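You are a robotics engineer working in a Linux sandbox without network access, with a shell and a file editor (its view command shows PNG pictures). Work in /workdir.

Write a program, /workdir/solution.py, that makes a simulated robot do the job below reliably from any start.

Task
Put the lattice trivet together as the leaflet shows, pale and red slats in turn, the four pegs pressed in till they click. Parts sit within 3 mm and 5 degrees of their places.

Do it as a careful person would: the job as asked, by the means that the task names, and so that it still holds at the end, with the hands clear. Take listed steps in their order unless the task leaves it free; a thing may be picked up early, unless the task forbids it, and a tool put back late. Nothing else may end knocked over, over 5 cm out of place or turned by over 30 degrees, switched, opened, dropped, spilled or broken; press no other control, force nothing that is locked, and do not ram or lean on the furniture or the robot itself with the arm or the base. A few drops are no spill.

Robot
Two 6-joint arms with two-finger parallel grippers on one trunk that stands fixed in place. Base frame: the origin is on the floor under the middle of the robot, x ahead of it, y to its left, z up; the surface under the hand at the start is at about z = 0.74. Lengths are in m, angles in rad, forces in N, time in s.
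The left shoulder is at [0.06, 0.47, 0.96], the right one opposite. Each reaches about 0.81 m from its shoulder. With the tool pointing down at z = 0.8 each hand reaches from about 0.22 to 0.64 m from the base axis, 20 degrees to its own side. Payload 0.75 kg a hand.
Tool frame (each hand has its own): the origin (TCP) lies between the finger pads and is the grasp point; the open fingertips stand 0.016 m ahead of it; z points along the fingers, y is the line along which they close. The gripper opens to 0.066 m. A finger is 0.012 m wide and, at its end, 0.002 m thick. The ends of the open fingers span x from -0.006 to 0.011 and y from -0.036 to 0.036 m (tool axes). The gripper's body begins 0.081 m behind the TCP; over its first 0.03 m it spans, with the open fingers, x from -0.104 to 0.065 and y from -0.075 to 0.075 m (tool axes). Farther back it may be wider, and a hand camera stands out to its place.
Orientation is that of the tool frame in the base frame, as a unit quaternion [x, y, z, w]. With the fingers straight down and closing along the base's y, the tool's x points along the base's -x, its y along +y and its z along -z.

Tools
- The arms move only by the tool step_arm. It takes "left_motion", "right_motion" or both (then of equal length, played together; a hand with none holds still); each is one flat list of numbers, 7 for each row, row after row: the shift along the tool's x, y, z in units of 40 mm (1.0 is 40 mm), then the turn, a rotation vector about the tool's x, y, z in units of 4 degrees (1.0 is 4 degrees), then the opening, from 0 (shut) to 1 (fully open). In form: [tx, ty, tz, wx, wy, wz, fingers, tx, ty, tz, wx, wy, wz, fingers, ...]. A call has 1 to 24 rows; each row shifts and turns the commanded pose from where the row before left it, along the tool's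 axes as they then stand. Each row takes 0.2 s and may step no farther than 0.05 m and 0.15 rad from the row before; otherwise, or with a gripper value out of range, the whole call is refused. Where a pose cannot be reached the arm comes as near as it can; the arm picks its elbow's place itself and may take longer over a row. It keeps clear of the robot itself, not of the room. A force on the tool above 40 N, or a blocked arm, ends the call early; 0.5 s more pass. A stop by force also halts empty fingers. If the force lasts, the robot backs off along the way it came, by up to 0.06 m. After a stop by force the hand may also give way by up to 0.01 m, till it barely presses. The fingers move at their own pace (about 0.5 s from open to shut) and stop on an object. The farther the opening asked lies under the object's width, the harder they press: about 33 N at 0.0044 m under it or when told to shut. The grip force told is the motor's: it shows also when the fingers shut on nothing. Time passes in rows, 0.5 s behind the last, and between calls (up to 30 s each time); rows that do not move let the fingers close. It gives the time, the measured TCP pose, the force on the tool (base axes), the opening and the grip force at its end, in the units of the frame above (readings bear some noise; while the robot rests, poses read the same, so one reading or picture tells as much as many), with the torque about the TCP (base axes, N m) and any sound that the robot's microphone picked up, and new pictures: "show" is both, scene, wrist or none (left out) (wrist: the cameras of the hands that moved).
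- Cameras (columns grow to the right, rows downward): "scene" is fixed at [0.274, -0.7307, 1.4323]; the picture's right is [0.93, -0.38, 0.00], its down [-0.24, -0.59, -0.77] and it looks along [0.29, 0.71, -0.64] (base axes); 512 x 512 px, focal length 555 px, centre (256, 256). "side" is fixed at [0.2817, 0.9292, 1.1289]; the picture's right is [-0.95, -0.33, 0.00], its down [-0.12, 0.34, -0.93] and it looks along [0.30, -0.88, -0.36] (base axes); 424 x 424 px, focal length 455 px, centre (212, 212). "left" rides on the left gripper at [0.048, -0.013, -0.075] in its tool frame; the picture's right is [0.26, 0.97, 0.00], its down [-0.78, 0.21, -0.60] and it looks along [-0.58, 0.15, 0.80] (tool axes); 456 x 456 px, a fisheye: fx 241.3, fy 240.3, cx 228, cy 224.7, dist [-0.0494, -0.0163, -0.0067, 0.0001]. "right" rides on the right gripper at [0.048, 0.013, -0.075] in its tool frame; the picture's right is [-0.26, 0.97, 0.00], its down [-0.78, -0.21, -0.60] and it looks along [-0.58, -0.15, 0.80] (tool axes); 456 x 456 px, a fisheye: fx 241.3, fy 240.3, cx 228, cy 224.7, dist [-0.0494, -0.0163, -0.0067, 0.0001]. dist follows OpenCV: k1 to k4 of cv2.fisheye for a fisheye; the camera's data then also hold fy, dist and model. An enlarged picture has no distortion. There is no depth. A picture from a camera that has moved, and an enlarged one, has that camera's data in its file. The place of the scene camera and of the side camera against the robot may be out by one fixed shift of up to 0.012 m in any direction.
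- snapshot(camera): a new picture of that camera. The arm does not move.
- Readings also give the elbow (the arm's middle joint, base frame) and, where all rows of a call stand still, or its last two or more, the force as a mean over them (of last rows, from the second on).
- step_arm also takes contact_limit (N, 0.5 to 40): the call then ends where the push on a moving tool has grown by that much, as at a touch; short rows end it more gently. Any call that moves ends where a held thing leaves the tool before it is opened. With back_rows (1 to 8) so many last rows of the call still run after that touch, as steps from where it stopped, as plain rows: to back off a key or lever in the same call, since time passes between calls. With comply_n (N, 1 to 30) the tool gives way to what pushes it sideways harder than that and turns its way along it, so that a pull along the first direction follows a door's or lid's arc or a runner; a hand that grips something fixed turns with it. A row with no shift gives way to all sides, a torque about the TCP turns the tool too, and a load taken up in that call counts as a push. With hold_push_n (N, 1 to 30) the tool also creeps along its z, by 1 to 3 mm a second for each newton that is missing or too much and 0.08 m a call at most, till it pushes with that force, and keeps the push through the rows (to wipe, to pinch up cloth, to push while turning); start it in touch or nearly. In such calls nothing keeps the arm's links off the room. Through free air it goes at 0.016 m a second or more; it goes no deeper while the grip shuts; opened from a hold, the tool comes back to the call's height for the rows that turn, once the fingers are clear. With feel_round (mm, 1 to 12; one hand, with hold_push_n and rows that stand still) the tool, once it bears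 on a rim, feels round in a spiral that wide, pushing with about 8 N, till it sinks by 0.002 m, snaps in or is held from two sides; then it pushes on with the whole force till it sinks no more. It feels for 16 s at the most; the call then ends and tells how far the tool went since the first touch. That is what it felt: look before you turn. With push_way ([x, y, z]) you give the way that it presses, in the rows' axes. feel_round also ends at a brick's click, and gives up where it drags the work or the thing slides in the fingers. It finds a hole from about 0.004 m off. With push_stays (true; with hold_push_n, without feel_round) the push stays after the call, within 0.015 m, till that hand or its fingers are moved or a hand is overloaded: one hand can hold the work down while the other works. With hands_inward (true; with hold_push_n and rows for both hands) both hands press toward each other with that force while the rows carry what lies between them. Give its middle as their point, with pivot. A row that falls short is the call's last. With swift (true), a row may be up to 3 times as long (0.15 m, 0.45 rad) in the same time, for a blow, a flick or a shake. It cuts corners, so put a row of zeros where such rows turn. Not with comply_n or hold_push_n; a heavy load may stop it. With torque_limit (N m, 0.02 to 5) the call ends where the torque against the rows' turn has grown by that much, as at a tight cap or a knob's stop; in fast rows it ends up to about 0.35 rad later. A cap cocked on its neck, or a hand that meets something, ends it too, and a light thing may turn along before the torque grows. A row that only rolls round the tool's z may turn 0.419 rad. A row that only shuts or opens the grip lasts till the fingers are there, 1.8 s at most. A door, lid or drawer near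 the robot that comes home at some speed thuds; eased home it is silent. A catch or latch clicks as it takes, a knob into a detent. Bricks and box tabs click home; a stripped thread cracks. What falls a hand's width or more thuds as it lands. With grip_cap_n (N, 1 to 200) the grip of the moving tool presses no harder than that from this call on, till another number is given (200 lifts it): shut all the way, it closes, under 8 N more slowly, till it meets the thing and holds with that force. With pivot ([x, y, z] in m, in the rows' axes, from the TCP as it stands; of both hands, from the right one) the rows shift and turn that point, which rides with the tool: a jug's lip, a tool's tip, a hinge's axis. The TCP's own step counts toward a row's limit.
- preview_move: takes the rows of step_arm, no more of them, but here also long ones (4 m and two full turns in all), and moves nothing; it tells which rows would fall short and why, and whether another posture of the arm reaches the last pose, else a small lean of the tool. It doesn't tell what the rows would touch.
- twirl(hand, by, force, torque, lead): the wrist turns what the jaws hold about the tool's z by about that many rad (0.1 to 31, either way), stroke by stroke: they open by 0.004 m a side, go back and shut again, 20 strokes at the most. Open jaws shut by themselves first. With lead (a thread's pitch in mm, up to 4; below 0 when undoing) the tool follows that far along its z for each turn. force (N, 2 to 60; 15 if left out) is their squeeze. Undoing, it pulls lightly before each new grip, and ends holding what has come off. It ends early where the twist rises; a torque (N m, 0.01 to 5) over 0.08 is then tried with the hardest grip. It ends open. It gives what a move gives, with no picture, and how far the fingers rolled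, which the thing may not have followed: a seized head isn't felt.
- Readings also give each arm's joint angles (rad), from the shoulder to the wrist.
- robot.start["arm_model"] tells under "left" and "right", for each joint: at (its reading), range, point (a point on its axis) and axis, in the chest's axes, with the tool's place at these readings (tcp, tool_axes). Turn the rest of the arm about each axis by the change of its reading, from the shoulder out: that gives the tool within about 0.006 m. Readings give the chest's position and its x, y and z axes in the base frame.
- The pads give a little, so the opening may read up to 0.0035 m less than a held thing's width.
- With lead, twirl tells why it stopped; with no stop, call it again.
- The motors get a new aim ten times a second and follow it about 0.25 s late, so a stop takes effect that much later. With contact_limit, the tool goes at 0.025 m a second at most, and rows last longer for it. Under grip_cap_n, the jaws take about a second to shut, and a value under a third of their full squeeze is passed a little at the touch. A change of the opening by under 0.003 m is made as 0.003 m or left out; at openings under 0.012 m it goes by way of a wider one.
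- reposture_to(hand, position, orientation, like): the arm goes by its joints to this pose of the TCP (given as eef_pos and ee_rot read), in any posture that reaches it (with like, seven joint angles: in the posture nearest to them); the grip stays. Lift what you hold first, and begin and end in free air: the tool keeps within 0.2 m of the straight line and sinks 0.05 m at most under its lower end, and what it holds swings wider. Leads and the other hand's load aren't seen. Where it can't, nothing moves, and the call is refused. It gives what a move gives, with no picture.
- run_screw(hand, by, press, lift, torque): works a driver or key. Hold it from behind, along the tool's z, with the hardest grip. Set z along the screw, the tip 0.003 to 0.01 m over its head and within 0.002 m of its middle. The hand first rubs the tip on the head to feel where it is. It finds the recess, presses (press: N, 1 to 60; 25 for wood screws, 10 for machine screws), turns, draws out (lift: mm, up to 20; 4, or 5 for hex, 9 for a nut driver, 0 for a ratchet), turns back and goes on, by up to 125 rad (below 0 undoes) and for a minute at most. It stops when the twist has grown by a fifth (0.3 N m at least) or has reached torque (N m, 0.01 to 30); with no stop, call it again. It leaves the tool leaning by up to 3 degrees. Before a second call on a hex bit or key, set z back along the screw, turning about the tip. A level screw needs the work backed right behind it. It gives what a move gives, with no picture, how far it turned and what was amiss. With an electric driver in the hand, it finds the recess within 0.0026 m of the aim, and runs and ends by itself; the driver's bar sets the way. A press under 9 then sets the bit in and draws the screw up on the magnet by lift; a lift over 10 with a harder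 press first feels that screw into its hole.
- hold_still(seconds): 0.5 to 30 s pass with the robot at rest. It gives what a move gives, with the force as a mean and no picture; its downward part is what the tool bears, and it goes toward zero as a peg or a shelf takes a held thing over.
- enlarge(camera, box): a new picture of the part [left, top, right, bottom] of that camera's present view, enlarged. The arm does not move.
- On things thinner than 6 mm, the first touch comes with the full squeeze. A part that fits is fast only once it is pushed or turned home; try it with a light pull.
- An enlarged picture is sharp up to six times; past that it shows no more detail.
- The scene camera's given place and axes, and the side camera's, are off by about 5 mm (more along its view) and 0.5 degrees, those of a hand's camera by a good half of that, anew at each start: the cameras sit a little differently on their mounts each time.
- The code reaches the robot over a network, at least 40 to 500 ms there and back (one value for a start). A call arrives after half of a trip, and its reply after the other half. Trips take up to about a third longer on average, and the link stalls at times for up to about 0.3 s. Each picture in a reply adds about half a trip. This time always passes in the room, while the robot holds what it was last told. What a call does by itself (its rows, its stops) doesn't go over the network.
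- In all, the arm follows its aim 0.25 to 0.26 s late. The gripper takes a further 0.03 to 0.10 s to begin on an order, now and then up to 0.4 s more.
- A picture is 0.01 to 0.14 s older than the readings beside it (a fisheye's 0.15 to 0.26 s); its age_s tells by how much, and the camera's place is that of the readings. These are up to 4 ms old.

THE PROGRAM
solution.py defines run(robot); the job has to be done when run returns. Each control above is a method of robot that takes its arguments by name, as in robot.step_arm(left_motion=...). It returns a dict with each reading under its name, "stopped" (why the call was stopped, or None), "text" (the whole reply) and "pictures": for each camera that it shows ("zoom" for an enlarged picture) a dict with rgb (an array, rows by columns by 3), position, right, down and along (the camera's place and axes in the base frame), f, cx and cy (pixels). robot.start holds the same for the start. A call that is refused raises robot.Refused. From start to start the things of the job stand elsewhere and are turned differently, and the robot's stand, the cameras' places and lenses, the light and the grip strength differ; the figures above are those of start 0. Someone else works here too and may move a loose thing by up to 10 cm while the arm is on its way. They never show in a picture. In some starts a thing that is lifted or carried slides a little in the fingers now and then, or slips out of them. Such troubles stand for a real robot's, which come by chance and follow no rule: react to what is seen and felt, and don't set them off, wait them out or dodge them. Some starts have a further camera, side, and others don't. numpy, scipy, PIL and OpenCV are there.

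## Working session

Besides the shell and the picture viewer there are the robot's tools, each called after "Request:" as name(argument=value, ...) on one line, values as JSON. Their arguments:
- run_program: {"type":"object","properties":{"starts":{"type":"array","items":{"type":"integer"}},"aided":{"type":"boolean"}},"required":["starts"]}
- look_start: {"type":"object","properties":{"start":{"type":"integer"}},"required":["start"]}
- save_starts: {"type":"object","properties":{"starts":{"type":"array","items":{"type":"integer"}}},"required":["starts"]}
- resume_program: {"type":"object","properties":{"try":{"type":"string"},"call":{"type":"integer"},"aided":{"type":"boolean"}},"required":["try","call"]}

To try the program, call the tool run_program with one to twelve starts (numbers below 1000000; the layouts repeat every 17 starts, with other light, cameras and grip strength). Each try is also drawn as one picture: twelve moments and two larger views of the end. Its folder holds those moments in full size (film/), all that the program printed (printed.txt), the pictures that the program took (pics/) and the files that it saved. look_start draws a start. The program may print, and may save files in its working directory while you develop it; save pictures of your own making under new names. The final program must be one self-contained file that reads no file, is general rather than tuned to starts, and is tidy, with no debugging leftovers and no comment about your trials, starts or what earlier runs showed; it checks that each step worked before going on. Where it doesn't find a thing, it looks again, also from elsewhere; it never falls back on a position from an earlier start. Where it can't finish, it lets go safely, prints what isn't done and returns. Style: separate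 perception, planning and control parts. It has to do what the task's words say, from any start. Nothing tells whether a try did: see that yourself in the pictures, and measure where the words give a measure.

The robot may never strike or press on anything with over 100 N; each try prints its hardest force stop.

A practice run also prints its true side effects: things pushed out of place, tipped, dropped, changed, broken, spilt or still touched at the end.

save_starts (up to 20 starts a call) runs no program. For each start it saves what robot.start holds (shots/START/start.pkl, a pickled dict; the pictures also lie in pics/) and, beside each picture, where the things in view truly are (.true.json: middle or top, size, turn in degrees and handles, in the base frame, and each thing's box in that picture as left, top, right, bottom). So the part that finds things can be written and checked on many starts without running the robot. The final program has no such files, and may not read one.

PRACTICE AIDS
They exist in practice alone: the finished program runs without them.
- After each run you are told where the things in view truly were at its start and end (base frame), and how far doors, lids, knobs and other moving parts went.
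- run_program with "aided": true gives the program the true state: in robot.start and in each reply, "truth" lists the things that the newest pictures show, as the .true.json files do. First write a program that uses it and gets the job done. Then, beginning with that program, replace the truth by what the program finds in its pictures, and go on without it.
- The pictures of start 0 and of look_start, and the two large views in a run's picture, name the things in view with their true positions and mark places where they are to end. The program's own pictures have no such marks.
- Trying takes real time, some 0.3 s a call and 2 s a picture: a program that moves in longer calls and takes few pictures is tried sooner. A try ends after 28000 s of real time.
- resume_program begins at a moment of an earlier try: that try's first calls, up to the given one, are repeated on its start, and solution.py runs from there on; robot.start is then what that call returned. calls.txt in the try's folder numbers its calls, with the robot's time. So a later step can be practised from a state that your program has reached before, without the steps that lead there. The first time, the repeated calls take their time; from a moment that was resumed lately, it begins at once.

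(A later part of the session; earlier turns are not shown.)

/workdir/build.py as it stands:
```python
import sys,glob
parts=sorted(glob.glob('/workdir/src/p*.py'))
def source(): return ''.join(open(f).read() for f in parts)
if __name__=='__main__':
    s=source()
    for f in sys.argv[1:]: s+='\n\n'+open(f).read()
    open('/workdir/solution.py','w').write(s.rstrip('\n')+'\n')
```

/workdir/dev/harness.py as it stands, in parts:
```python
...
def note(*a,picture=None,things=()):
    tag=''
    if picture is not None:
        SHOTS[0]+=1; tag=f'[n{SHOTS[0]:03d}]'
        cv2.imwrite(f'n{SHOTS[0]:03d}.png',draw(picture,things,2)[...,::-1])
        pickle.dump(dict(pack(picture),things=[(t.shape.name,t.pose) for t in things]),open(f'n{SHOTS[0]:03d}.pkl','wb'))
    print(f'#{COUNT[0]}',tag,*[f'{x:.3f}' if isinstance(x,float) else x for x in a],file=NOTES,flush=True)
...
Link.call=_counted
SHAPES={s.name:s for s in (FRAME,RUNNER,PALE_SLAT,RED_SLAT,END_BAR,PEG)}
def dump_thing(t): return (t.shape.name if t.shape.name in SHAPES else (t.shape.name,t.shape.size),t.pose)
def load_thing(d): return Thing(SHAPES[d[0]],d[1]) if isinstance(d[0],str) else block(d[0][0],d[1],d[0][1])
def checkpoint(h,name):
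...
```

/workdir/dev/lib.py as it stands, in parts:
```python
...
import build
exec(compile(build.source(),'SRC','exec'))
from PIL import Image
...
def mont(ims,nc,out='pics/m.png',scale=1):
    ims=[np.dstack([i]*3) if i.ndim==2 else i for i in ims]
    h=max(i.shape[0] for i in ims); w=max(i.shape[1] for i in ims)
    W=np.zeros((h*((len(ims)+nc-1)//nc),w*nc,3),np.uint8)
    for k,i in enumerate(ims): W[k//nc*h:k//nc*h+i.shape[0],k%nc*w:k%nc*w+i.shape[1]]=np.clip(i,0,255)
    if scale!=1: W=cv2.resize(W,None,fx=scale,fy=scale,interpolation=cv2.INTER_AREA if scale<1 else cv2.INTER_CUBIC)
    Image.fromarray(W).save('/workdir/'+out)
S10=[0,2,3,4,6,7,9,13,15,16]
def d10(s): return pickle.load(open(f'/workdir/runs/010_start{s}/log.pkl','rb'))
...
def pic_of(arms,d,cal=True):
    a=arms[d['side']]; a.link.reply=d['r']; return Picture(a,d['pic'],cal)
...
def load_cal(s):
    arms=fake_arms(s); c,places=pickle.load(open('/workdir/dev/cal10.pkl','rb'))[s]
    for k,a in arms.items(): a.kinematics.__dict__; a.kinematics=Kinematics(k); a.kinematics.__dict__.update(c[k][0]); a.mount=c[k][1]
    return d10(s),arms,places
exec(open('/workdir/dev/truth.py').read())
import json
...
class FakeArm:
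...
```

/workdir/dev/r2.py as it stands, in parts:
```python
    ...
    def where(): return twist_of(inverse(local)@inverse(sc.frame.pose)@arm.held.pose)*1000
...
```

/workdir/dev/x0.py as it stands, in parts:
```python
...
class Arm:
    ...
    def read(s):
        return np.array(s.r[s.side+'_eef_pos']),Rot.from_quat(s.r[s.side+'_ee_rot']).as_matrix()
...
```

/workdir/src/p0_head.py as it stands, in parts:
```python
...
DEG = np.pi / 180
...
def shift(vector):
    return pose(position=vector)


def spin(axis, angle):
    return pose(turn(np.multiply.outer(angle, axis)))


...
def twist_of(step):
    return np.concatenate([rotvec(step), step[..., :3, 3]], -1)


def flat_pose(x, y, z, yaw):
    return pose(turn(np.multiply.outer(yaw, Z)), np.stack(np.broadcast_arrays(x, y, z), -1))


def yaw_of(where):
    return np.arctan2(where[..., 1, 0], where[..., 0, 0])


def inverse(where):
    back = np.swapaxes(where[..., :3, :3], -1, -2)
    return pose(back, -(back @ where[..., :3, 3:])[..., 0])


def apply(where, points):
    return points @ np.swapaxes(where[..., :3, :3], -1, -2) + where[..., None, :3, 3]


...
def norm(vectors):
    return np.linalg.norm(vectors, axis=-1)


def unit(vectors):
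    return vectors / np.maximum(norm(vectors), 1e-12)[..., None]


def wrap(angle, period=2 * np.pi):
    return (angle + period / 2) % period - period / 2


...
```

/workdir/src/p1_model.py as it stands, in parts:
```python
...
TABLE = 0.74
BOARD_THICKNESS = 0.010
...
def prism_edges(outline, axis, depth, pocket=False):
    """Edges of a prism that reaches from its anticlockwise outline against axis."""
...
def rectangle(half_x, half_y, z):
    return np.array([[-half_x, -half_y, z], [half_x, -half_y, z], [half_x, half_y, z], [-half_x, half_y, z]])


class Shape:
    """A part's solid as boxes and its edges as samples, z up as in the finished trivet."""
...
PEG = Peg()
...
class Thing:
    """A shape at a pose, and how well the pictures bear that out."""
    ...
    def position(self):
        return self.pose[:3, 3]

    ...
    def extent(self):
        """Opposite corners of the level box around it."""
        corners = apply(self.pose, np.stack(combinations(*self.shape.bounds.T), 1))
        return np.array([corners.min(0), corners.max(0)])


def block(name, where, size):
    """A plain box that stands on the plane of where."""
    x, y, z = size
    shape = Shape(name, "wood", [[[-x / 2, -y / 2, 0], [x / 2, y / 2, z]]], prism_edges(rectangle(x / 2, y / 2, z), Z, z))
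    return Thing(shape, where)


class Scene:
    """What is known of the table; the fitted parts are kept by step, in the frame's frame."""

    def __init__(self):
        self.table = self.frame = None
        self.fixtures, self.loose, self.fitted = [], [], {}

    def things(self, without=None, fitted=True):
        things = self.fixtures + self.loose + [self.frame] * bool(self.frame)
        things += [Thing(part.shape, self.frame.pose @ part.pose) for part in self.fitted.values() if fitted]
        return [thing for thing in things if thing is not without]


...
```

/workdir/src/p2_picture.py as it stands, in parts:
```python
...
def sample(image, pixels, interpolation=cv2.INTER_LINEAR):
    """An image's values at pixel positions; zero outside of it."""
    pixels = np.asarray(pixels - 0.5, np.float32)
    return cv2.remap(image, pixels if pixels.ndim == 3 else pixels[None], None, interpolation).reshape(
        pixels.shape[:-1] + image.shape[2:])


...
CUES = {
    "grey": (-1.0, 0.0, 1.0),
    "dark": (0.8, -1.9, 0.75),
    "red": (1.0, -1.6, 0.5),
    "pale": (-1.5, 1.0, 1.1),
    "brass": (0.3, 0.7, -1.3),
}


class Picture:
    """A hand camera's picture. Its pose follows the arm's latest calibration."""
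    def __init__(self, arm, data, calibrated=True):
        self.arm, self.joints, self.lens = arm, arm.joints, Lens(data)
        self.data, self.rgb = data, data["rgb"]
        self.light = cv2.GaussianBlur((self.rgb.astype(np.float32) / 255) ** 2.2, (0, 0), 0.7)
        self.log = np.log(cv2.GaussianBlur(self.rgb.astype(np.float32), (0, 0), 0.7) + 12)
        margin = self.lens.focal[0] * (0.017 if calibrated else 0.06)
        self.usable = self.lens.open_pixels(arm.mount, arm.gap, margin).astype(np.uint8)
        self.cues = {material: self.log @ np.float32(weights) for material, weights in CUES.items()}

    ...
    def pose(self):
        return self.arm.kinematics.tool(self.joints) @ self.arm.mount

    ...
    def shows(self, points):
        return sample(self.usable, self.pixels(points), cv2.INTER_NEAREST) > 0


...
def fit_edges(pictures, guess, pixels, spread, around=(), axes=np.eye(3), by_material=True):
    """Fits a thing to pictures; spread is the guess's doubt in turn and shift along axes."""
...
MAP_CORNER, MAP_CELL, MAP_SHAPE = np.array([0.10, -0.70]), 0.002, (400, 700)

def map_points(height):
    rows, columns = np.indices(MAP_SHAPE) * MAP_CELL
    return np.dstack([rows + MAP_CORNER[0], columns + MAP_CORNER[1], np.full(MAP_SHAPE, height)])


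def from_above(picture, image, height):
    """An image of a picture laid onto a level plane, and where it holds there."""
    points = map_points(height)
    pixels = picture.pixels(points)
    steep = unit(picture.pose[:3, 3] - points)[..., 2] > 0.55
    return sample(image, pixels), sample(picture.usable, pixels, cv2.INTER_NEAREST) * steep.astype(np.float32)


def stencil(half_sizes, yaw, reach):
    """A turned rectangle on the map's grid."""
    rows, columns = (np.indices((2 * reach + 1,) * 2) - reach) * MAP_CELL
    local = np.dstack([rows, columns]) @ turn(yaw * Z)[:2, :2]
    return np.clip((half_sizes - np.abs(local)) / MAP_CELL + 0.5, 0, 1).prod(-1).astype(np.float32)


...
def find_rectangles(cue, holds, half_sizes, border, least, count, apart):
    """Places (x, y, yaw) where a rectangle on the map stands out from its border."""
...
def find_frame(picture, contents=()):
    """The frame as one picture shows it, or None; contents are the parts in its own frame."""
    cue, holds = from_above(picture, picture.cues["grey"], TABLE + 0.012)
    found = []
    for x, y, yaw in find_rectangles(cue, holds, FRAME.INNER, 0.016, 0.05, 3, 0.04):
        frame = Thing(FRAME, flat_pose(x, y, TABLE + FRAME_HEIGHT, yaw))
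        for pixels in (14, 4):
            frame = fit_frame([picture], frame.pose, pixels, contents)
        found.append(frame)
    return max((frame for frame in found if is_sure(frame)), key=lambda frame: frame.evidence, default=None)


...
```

View /workdir/pics/m.png

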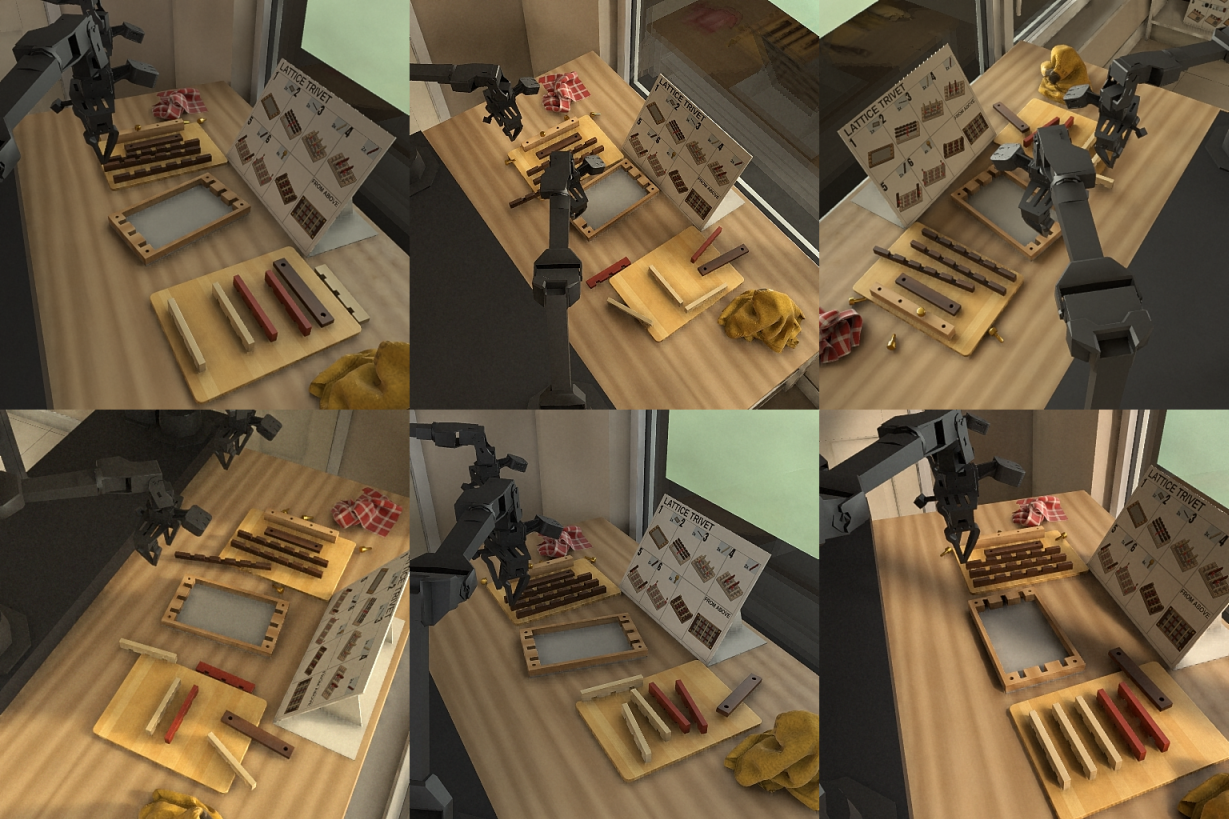

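```bash
cd /workdir; cat > dev/d1.py <<'EOF'
from lib import *
def survey(s):
    D,arms,places=load_cal(s); out=[]
    for d in D['log']:
        if d.get('kind',d.get('tag'))=='survey' or 'surv' in str(d.get('name','')): out.append(pic_of(arms,d))
    return D,arms,places,out
if __name__=='__main__':
    D=d10(0); print(D.keys(),[ (k,type(v)) for k,v in D['log'][0].items()],len(D['log']))
    D,arms,places=load_cal(0)
    for k,d in enumerate(D['log']):
        p=pic_of(arms,d); print(k,d['side'],p.pose[:3,3],p.pose[:3,2],[v for kk,v in d.items() if isinstance(v,str)])
EOF
cd dev; python3 d1.py
```

```text
dict_keys(['log', 'truth', 'mount', 'trims']) [('tag', <class 'str'>), ('side', <class 'str'>), ('want', <class 'numpy.ndarray'>), ('r', <class 'dict'>), ('pic', <class 'dict'>)] 33
0 left [0.4  0.43 1.03] [ 0.58 -0.02 -0.82] ['survey', 'left']
1 left [0.64 0.44 1.02] [-0.43  0.01 -0.9 ] ['survey', 'left']
2 left [0.57 0.18 1.02] [-0.36  0.16 -0.92] ['survey', 'left']
3 left [0.39 0.12 1.03] [ 0.15  0.57 -0.81] ['survey', 'left']
4 left [0.56 0.05 0.92] [-0.29 -0.3  -0.91] ['frame', 'left']
5 left [0.43 0.09 0.98] [ 0.04  0.2  -0.98] ['frame', 'left']
6 left [0.48 0.04 0.95] [ 0.    0.42 -0.91] ['frame', 'left']
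7 left [0.52 0.14 1.01] [-0.29  0.06 -0.95] ['frame', 'left']
8 left [0.45 0.03 0.92] [ 0.2  -0.27 -0.94] ['frame', 'left']
9 left [0.57 0.07 1.  ] [-0.28 -0.3  -0.91] ['frame', 'left']
10 left [0.54 0.15 0.91] [-0.1  -0.71 -0.7 ] ['frame', 'left']
11 left [0.55 0.31 0.93] [-0.32 -0.27 -0.91] ['close long dark runner', 'left']
12 left [0.56 0.34 0.92] [-0.37 -0.15 -0.92] ['close end bar', 'left']
13 left [0.41 0.44 0.91] [-0.54 -0.29 -0.79] ['close brass peg', 'left']
14 left [0.53 0.4  0.94] [-0.53 -0.29 -0.79] ['close brass peg', 'left']
15 left [0.71 0.43 0.91] [-0.32 -0.28 -0.91] ['close brass peg', 'left']
16 left [0.69 0.45 0.91] [-0.32 -0.28 -0.91] ['close brass peg', 'left']
17 right [ 0.45 -0.38  1.02] [ 0.43 -0.01 -0.9 ] ['survey', 'right']
18 right [ 0.65 -0.44  1.02] [-0.4  -0.03 -0.92] ['survey', 'right']
19 right [ 0.57 -0.17  1.02] [-0.33 -0.16 -0.93] ['survey', 'right']
20 right [ 0.38 -0.15  1.02] [ 0.52  0.3  -0.8 ] ['survey', 'right']
21 right [ 0.52 -0.04  0.92] [-0.1   0.47 -0.88] ['frame', 'right']
22 right [0.38 0.04 0.97] [ 0.57 -0.55 -0.61] ['frame', 'right']
23 right [ 0.51 -0.02  0.95] [-0.05  0.34 -0.94] ['frame', 'right']
24 right [ 0.43 -0.06  1.01] [-0.22  0.17 -0.96] ['frame', 'right']
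25 right [0.44 0.02 0.91] [ 0.17  0.15 -0.97] ['frame', 'right']
26 right [ 0.52 -0.06  0.99] [-0.09  0.47 -0.88] ['frame', 'right']
27 right [0.48 0.   0.95] [ 0.36 -0.42 -0.83] ['frame', 'right']
28 right [ 0.4  -0.29  0.93] [ 0.34 -0.51 -0.79] ['close pale slat', 'right']
29 right [ 0.54 -0.28  0.93] [ 0.34 -0.52 -0.79] ['close red slat', 'right']
30 right [ 0.64 -0.31  0.89] [ 0.79 -0.41 -0.46] ['close pale slat', 'right']
31 right [ 0.49 -0.29  0.93] [ 0.45 -0.42 -0.79] ['close pale slat', 'right']
32 right [ 0.63 -0.31  0.92] [-0.39 -0.03 -0.92] ['close end bar', 'right']
```

```bash
cd /workdir; cat > dev/d1.py <<'EOF'
from lib import *
def survey(s,tags=('survey',)):
    D,arms,places=load_cal(s); out=[]
    for d in D['log']:
        if d['tag'].split()[0] in tags:
            a=arms[d['side']]; a.link.reply=d['r']
            out.append(Picture(FakeArm(dict(side=a.side,joints=a.joints,mount=a.mount,gap=a.gap,kin=a.kinematics.__dict__,data=d['pic'])),d['pic']))
    return D,places,out
def show(im): return im[::-1,::-1]
if __name__=='__main__':
    ims=[]
    for s in map(int,sys.argv[1:]):
        D,places,P=survey(s); L=[from_above(p,p.rgb.astype(np.float32),.745) for p in P]
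        A=np.array([np.where(h[...,None]>0,i,np.nan) for i,h in L]); ims.append(show(np.nan_to_num(np.nanmedian(A,0))))
    mont(ims,2,scale=.85)
EOF
cd dev; python3 d1.py 0 3 7 13 2>/dev/null
```

```text
(no output)
```

View /workdir/pics/m.png

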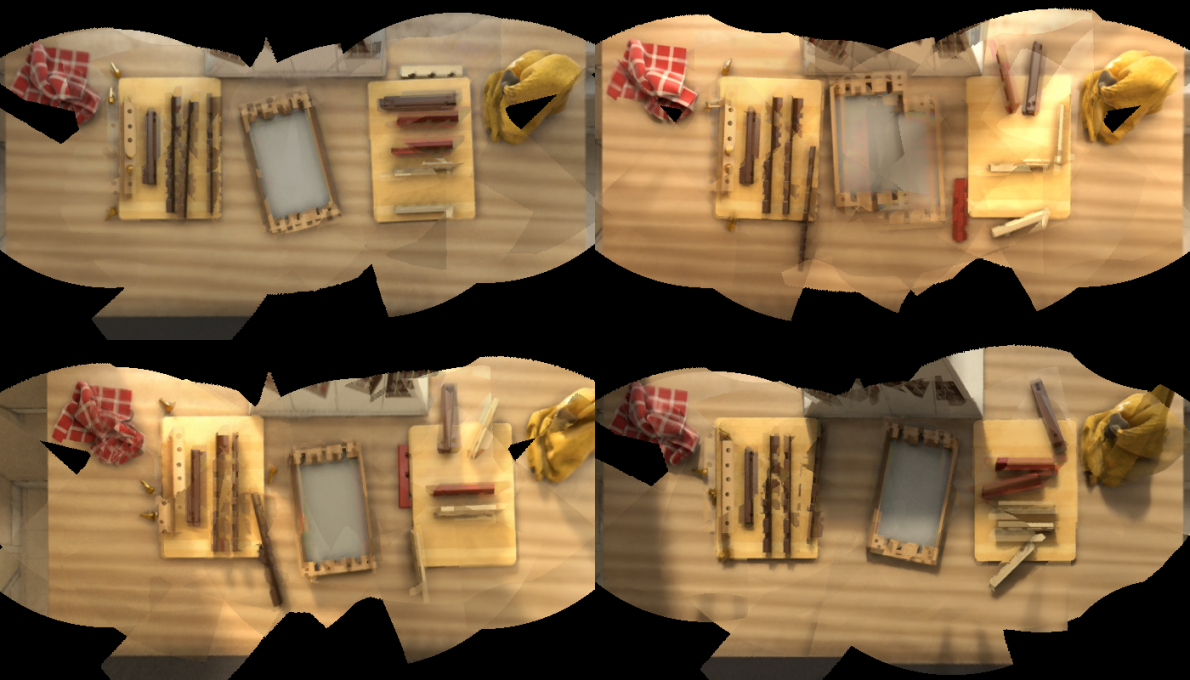

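```bash
cd /workdir; cat > dev/d2.py <<'EOF'
from d1 import *
import warnings; warnings.simplefilter('ignore')
def mosaic(P):
    A=[]
    for p in P:
        im,h=from_above(p,p.log,.745); A.append(np.where(h[...,None]>0,im,np.nan))
    A=np.array(A)
    for side in ('left','right'):
        k=[p.arm.side==side for p in P]; A[k]-=np.nanmedian(A[k][:,::4,::4].reshape(-1,3)-np.nanmean(A[k][:,::4,::4].reshape(-1,3),1,keepdims=True),0)
    A-=A.mean(-1,keepdims=True)
    return np.nanmedian(A,0)
if __name__=='__main__':
    ims=[]
    for s in S10:
        D,places,P=survey(s); M=mosaic(P); u=M[...,0]-M[...,1]; v=M[...,1]-M[...,2]
        ims.append(show(np.nan_to_num(np.dstack([128+500*u,128+500*v,128-250*(u+v)])))[:380])
    mont(ims,3,scale=.55)
EOF
cd dev; time python3 d2.py
```

```text
real	0m7.421s
user	0m7.261s
sys	0m0.449s
```

View /workdir/pics/m.png

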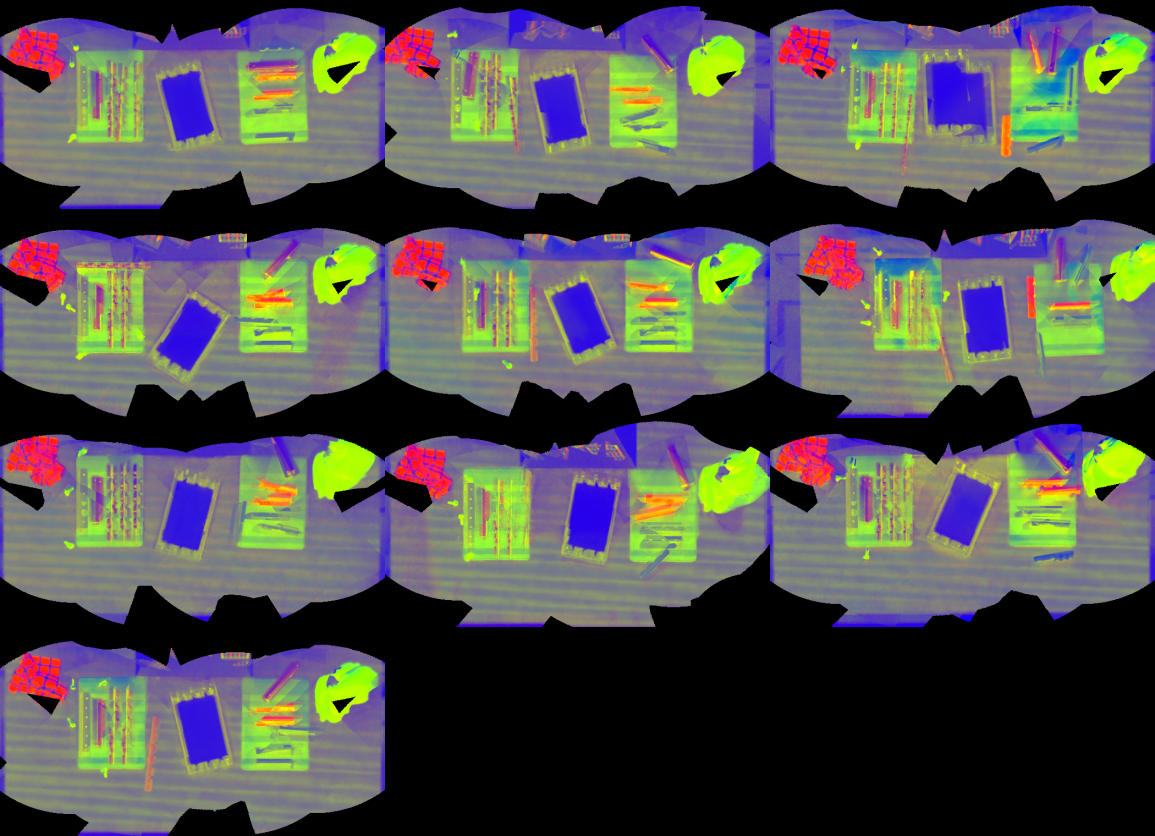

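```bash
cd /workdir; python3 - <<'EOF'
p='src/p2_picture.py'; s=open(p).read()
s=s.replace('''    "brass": (0.3, 0.7, -1.3),
''','''    "brass": (0.3, 0.7, -1.3),
    "wood": (-0.3, 1.3, -1.0),
''')
old=s[s.index("def map_points(height):"):s.index("def stencil(")]
new='''def map_points(heights):
    rows, columns = np.indices(MAP_SHAPE) * MAP_CELL
    return np.dstack([rows + MAP_CORNER[0], columns + MAP_CORNER[1], np.broadcast_to(heights, MAP_SHAPE)])


def from_above(pictures, heights):
    """The pictures' log colours at these heights over the map, less their median, and where they hold."""
    points, total, count = map_points(heights), 0, 0
    for picture in pictures:
        pixels, steepness = picture.pixels(points), unit(picture.pose[:3, 3] - points)[..., 2]
        weights = sample(picture.usable, pixels, cv2.INTER_NEAREST) * np.maximum(steepness - 0.45, 0) ** 2
        colours = sample(picture.log, pixels)
        if weights.any():
            colours -= np.median(colours[weights > 0][::9], 0)
        total, count = total + colours * weights[..., None], count + weights
    return np.float32(total / (count[..., None] + 1e-9)), np.float32(count > 0.005)


def cue_of(colours, material):
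    return colours @ np.float32(CUES[material])


'''
s=s.replace(old,new)
s=s.replace('''    cue, holds = from_above(picture, picture.cues["grey"], TABLE + 0.012)
''','''    colours, holds = from_above([picture], TABLE + 0.012)
    cue = cue_of(colours, "grey")
''')
s=s.replace("self.cues = {material: self.log @ np.float32(weights) for material, weights in CUES.items()}","self.cues = {material: cue_of(self.log, material) for material in CUES}")
open(p,'w').write(s)
EOF
cat > src/p2x_find.py <<'EOF'
# =============================================================================
# Perception: what else stands on the table
# =============================================================================

BOARD = block("board", 0.33, 0.24, BOARD_THICKNESS)
HOLDER = block("peg holder", 0.20, 0.03, 0.028)
HOLDER_OFFSET = 0.098
LEAFLET = Shape("leaflet", "grey", [[[0, -0.22, 0], [0.12, 0.22, 0.30]]])
LEAFLET_LEAN = 27 * DEG


def disc(diameter):
    return cv2.getStructuringElement(cv2.MORPH_ELLIPSE, (int(diameter / MAP_CELL) | 1,) * 2)


def blobs(mask, narrowest):
    """The outlines, in cells, of those patches of a mask that are this wide."""
    mask = cv2.morphologyEx(np.uint8(mask), cv2.MORPH_OPEN, disc(narrowest))
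    return cv2.findContours(mask, cv2.RETR_EXTERNAL, cv2.CHAIN_APPROX_SIMPLE)[0]


def best_views(pictures, points, count=3):
    """The pictures that show points most fully and from nearest by."""
    merits = [picture.shows(points).mean() ** 2 / norm(picture.pose[:3, 3] - points.mean(0)) ** 2 for picture in pictures]
    return [pictures[i] for i in np.argsort(merits)[::-1][:count] if merits[i] > 0.2 * max(merits)]


def find_table(colours, holds):
    """The cells of the map that belong to the table."""
    bare = (np.ptp(colours, axis=2) < 0.16) & (colours.mean(2) > -0.8) & (holds > 0)
    outline = cv2.convexHull(max(blobs(bare, 0.02), key=cv2.contourArea))
    return cv2.fillConvexPoly(np.zeros(MAP_SHAPE, np.uint8), outline, 1) > 0


def find_cloths(colours, holds):
    """Wide patches of strong colour, as low blocks."""
    vivid = (colours[..., 0] - colours[..., 1:].min(2) > 0.36) & (holds > 0)
    cloths = []
    for outline in blobs(cv2.morphologyEx(np.uint8(vivid), cv2.MORPH_CLOSE, disc(0.016)), 0.07):
        low, high = [MAP_CORNER + corner[0, ::-1] * MAP_CELL for corner in (outline.min(0), outline.max(0))]
        cloths.append(Thing(block("cloth", *(high - low - 0.02), 0.04), flat_pose(*(low + high) / 2, TABLE, 0)))
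    return cloths


def find_leaflet(colours, holds):
    """The leaflet, from the white band along its foot."""
    cue = np.clip(cue_of(colours, "grey"), 0, 0.25)
    for x, y, yaw in find_rectangles(cue, holds, (0.21, 0.02), 0.02, 0.03, 1, 0.1):
        foot = flat_pose(x, y, TABLE, yaw - np.pi / 2) @ shift(-0.025 * X)
        return [Thing(LEAFLET, foot @ spin(Y, LEAFLET_LEAN))]
    return []


def find_boards(pictures, colours, holds):
    """Both boards, and the peg holder along the outer side of one."""
    boards, holders, spread = [], [], (0.002, 0.002, 0.05, 0.008, 0.008, 0.0005)
    cue = np.clip(cue_of(colours, "wood"), -0.03, 0.12)
    for x, y, yaw in find_rectangles(cue, holds, BOARD.size[:2] / 2, 0.02, 0.02, 2, 0.2):
        board = Thing(BOARD, flat_pose(x, y, TABLE, wrap(yaw, np.pi)))
        board = fit_edges(best_views(pictures, board.points, 4), board, 7, spread)
        boards.append(Thing(BOARD, flat_pose(*board.position[:2], TABLE, yaw_of(board.pose))))
        holder = Thing(HOLDER, boards[-1].pose @ shift([0, np.sign(y) * HOLDER_OFFSET, BOARD_THICKNESS]))
        holders.append(fit_edges(best_views(pictures, holder.points), holder, 3, spread, by_material=False))
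    note('holders', [(round(h.match,2), (twist_of(inverse(b.pose)@h.pose)*1000)[2:].round(1)) for h,b in zip(holders,boards)])
    return boards + sorted(holders, key=lambda holder: holder.match)[-1:]


def find_fixtures(pictures):
    """The table's cells, and what stands on it apart from the trivet's parts."""
    colours, holds = from_above(pictures, TABLE + 0.005)
    cloths = find_cloths(colours, holds)
    clear = holds * (ground(map_points(TABLE), cloths) == TABLE)
    return find_table(colours, holds), cloths + find_leaflet(colours, holds) + find_boards(pictures, colours, clear)


EOF
python3 - <<'EOF'
p='/workdir/src/p1_model.py'; s=open(p).read()
old=s[s.index("def block(name, where, size):"):s.index("class Scene:")]
new='''def block(name, x, y, z):
    """A plain box with its origin in the middle of its foot."""
    edges = prism_edges(rectangle(x / 2, y / 2, z), Z, z)
    return Shape(name, "wood", [[[-x / 2, -y / 2, 0], [x / 2, y / 2, z]]], edges)


def ground(points, things):
    """The height of what lies under points: the table, or one of these level things."""
    heights = np.full(points.shape[:-1], TABLE)
    for thing in things:
        near = ((points[..., :2] > thing.extent[0, :2]) & (points[..., :2] < thing.extent[1, :2])).all(-1)
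        local = apply(inverse(thing.pose), points[near])[:, None, :2]
        low, high = np.moveaxis(thing.shape.boxes, 1, 0)
        over = ((local > low[:, :2]) & (local < high[:, :2])).all(-1)
        heights[near] = np.maximum(heights[near], (over * (thing.position[2] + high[:, 2])).max(1))
    return heights


'''
s=s.replace(old,new); open(p,'w').write(s)
import re
p='/workdir/dev/truth.py'; s=open(p).read()
s=s.replace("block(","blk(")+"def blk(n,w,size): return Thing(block(n,*size),w)\n"; open(p,'w').write(s)
p='/workdir/dev/harness.py'; s=open(p).read()
s=s.replace("def dump_thing(t): return (t.shape.name if t.shape.name in SHAPES else (t.shape.name,t.shape.size),t.pose)","def dump_thing(t): return (t.shape.name if SHAPES.get(t.shape.name) is t.shape else (t.shape.name,t.shape.size),t.pose)")
s=s.replace("block(d[0][0],d[1],d[0][1])","Thing(block(d[0][0],*d[0][1]),d[1])").replace("END_BAR,PEG)}","END_BAR,PEG,BOARD,HOLDER,LEAFLET)}"); open(p,'w').write(s)
p='/workdir/dev/lib.py'; s=open(p).read()
s=s.replace("exec(compile(build.source(),'SRC','exec'))","def note(*a,**k):\n    if VERBOSE[0]: print(*a)\nVERBOSE=[True]\nopen('/tmp/SRC.py','w').write(build.source()); exec(compile(build.source(),'/tmp/SRC.py','exec'))").replace("END_BAR,PEG)}\nclass FakeArm","END_BAR,PEG,BOARD,HOLDER,LEAFLET)}\nclass FakeArm"); open(p,'w').write(s)
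EOF
cat > dev/d3.py <<'EOF'
from d1 import *
ims=[]; R={}
for s in S10:
    D,places,P=survey(s); t0=time.time(); table,F=find_fixtures(P); R[s]=[(f.shape.name,f.shape.size,f.pose) for f in F]
    print(s,round(time.time()-t0,1),[(f.shape.name[:5],(f.position[:2]*1000).round().astype(int).tolist(),round(yaw_of(f.pose)/DEG)) for f in F],[(t['centre'][:2],t['yaw']) for t in D['truth'] if 'board' in t['name']][:1])
    c,h=from_above(P,.745); im=np.uint8(np.clip(np.exp(c)*[170,140,100]*h[...,None],0,255)).copy()
    cv2.drawContours(im,cv2.findContours(np.uint8(table),cv2.RETR_EXTERNAL,cv2.CHAIN_APPROX_SIMPLE)[0],-1,(0,255,0),2)
    for t in F:
        cv2.polylines(im,[cv2.convexHull(np.round((t.points[:,1::-1]-MAP_CORNER[::-1])/MAP_CELL).astype(np.int32))],True,(0,0,255),2)
    ims.append(show(im))
mont(ims,3,scale=.55); pickle.dump(R,open('fix10.pkl','wb'))
EOF
cd dev; python3 d3.py
```

```text
holders [(np.float64(0.31), array([-1.5,  2.1, 94.5, 11.8])), (np.float64(0.26), array([  -0. ,   -2.3, -103.4,    9.5]))]
0 2.2 [('cloth', [714, -591], 0), ('leafl', [713, 8], 0), ('board', [549, 300], 0), ('board', [546, -293], 3), ('peg h', [551, 394], 0)] [([0.55, 0.297], -90.0)]
holders [(np.float64(0.19), array([-81.5,  -1.3, -97.2,   9.7])), (np.float64(0.4), array([  0.5,  -5.1, 101.4,  10. ]))]
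2 2.1 [('cloth', [652, -501], 0), ('leafl', [713, 74], 0), ('board', [529, -239], 0), ('board', [556, 338], -1), ('peg h', [551, 439], -1)] [([0.533, -0.23], -89.0)]
holders [(np.float64(0.26), array([  31.3,   -0.3, -103.5,    9.5])), (np.float64(0.26), array([-4.1, -6.1, 94.2, 11.4]))]
3 2.1 [('cloth', [683, -587], 0), ('cloth', [655, -480], 0), ('leafl', [608, 131], -90), ('board', [553, -299], 0), ('board', [549, 291], -2), ('peg h', [553, -403], 2)] [([0.543, 0.293], -92.0)]
holders [(np.float64(0.38), array([   1.1,    1.9, -105.5,   10.6])), (np.float64(0.28), array([-9.2,  7.7, 93.8, 10.9]))]
4 2.0 [('cloth', [654, -546], 0), ('cloth', [560, -283], 0), ('leafl', [705, 2], 0), ('board', [546, -296], 0), ('board', [523, 299], 0), ('peg h', [548, -401], 0)] [([0.55, -0.297], -90.0)]
holders [(np.float64(0.39), array([   4.2,    3.7, -105.5,   10.8])), (np.float64(0.31), array([-3.9, -6.6, 94.5, 11.4]))]
6 2.1 [('cloth', [659, -549], 0), ('leafl', [709, -2], 0), ('board', [547, -297], 0), ('board', [546, 298], 0), ('peg h', [550, -402], 0)] [([0.55, 0.297], -90.0)]
holders [(np.float64(0.39), array([  1.1,   4.3, -96.1,  10. ])), (np.float64(0.32), array([  0.2,  -7.1, 100.8,  10.6]))]
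7 2.0 [('cloth', [691, 496], 0), ('cloth', [664, -621], 0), ('leafl', [715, -100], 0), ('board', [535, -390], 2), ('board', [553, 198], 0), ('peg h', [542, -486], 2)] [([0.55, 0.197], -90.0)]
holders [(np.float64(0.41), array([   2. ,    0.6, -106. ,   10. ])), (np.float64(0.28), array([-0.3, -0.4, 93.7,  9.9]))]
9 2.1 [('cloth', [714, -548], 0), ('leafl', [757, 0], 0), ('board', [592, -292], -2), ('board', [598, 300], 0), ('peg h', [589, -398], -2)] [([0.6, 0.297], -90.0)]
holders [(np.float64(0.32), array([ 0.8,  0.6, 94.9, 11.4])), (np.float64(0.36), array([  -6.2,   -2. , -103.7,   11. ]))]
13 2.1 [('cloth', [650, -546], 0), ('cloth', [572, -311], 0), ('leafl', [711, -4], 0), ('board', [551, 293], 0), ('board', [545, -314], 0), ('peg h', [543, -417], 0)] [([0.55, 0.297], -90.0)]
holders [(np.float64(0.3), array([  16.9,    4.3, -103.7,    9.9])), (np.float64(0.29), array([ 8.6, -3.2, 94.8, 11.4]))]
15 2.2 [('cloth', [724, -549], 0), ('leafl', [141, 184], 0), ('board', [602, -292], 0), ('board', [600, 302], 0), ('peg h', [606, -396], 1)] [([0.6, -0.297], -90.0)]
holders [(np.float64(0.42), array([  -0.2,    2.8, -105.3,   10.8])), (np.float64(0.28), array([ 3.5, -6.9, 94.6, 11. ]))]
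16 2.3 [('cloth', [647, -553], 0), ('leafl', [582, 52], -77), ('board', [546, -302], 0), ('board', [550, 292], -1), ('peg h', [548, -407], 0)] [([0.55, -0.297], -90.0)]
```

View /workdir/pics/m.png

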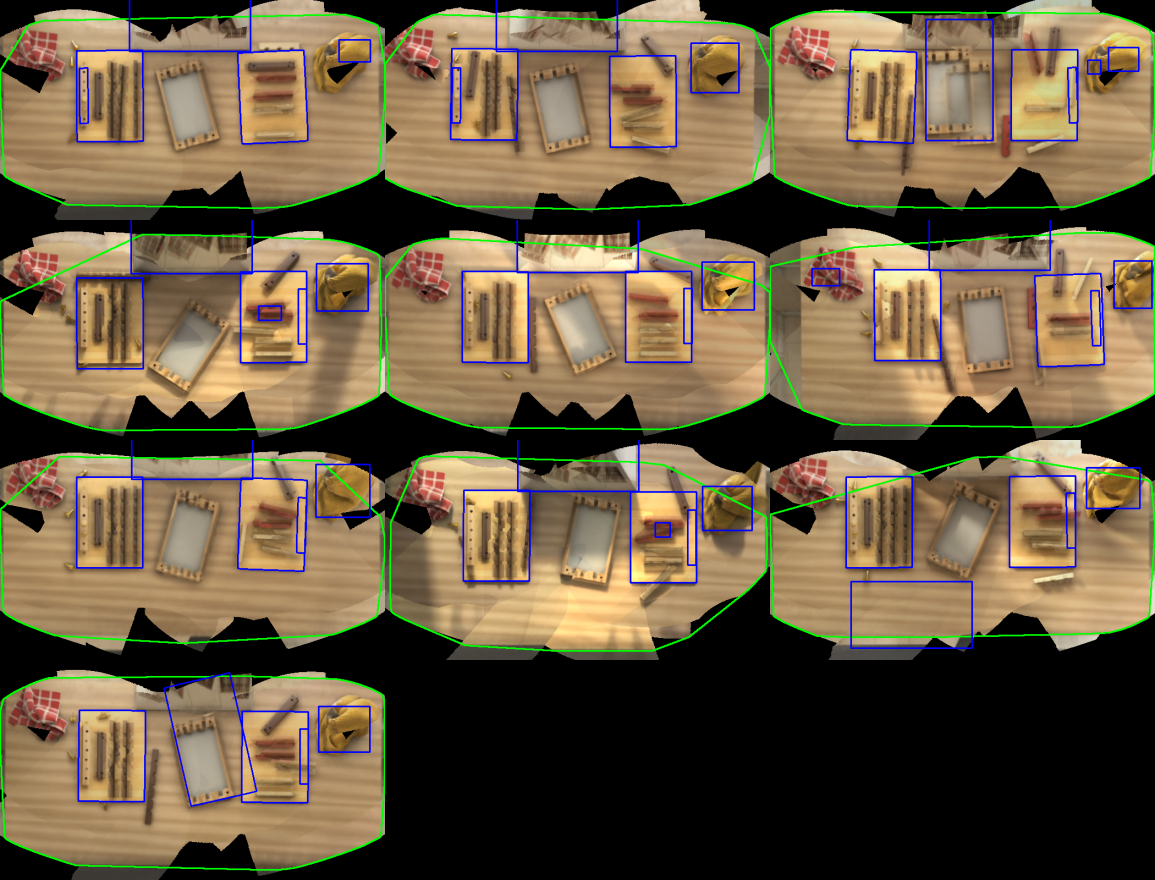

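```bash
cd /workdir; cat > dev/d4.py <<'EOF'
from d1 import *
ims=[]
for s in (0,6,9):
    D,places,P=survey(s,('survey','close')); b=[t for t in D['truth'] if t['name']=='runner board'][0]; print(b,[t['centre'] for t in D['truth'] if 'peg' in t['name']])
    c=np.array(b['centre'])+[0,.098,0]; c[2]=.778
    for p in best_views(P,c+np.outer([-.1,0,.1],X),3):
        u,v=np.meshgrid(np.arange(-.13,.13,.0005),np.arange(-.03,.03,.0005)); pts=c+np.dstack([u,v,0*u]); im=sample(p.rgb,p.pixels(pts)).copy()
        im[::20,::20]=(0,0,255); im[60,260]=(255,0,0); ims.append(im)
mont(ims,2)
EOF
cd dev; python3 d4.py
```

```text
{'name': 'runner board', 'centre': [0.55, 0.297, 0.759], 'size': [0.24, 0.33, 0.038], 'yaw': -90.0, 'tilt': 0, 'foot_top_z': [0.74, 0.778]} [[0.396, 0.437, 0.747], [0.52, 0.395, 0.77], [0.736, 0.424, 0.747], [0.676, 0.434, 0.747]]
{'name': 'runner board', 'centre': [0.55, 0.297, 0.759], 'size': [0.24, 0.33, 0.038], 'yaw': -90.0, 'tilt': 0, 'foot_top_z': [0.74, 0.778]} [[0.34, 0.254, 0.747], [0.52, 0.395, 0.77], [0.696, 0.411, 0.757], [0.583, 0.368, 0.757]]
{'name': 'runner board', 'centre': [0.6, 0.297, 0.759], 'size': [0.24, 0.33, 0.038], 'yaw': -90.0, 'tilt': 0, 'foot_top_z': [0.74, 0.778]} [[0.443, 0.445, 0.747], [0.57, 0.395, 0.77], [0.637, 0.442, 0.747], [0.773, 0.397, 0.752]]
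```

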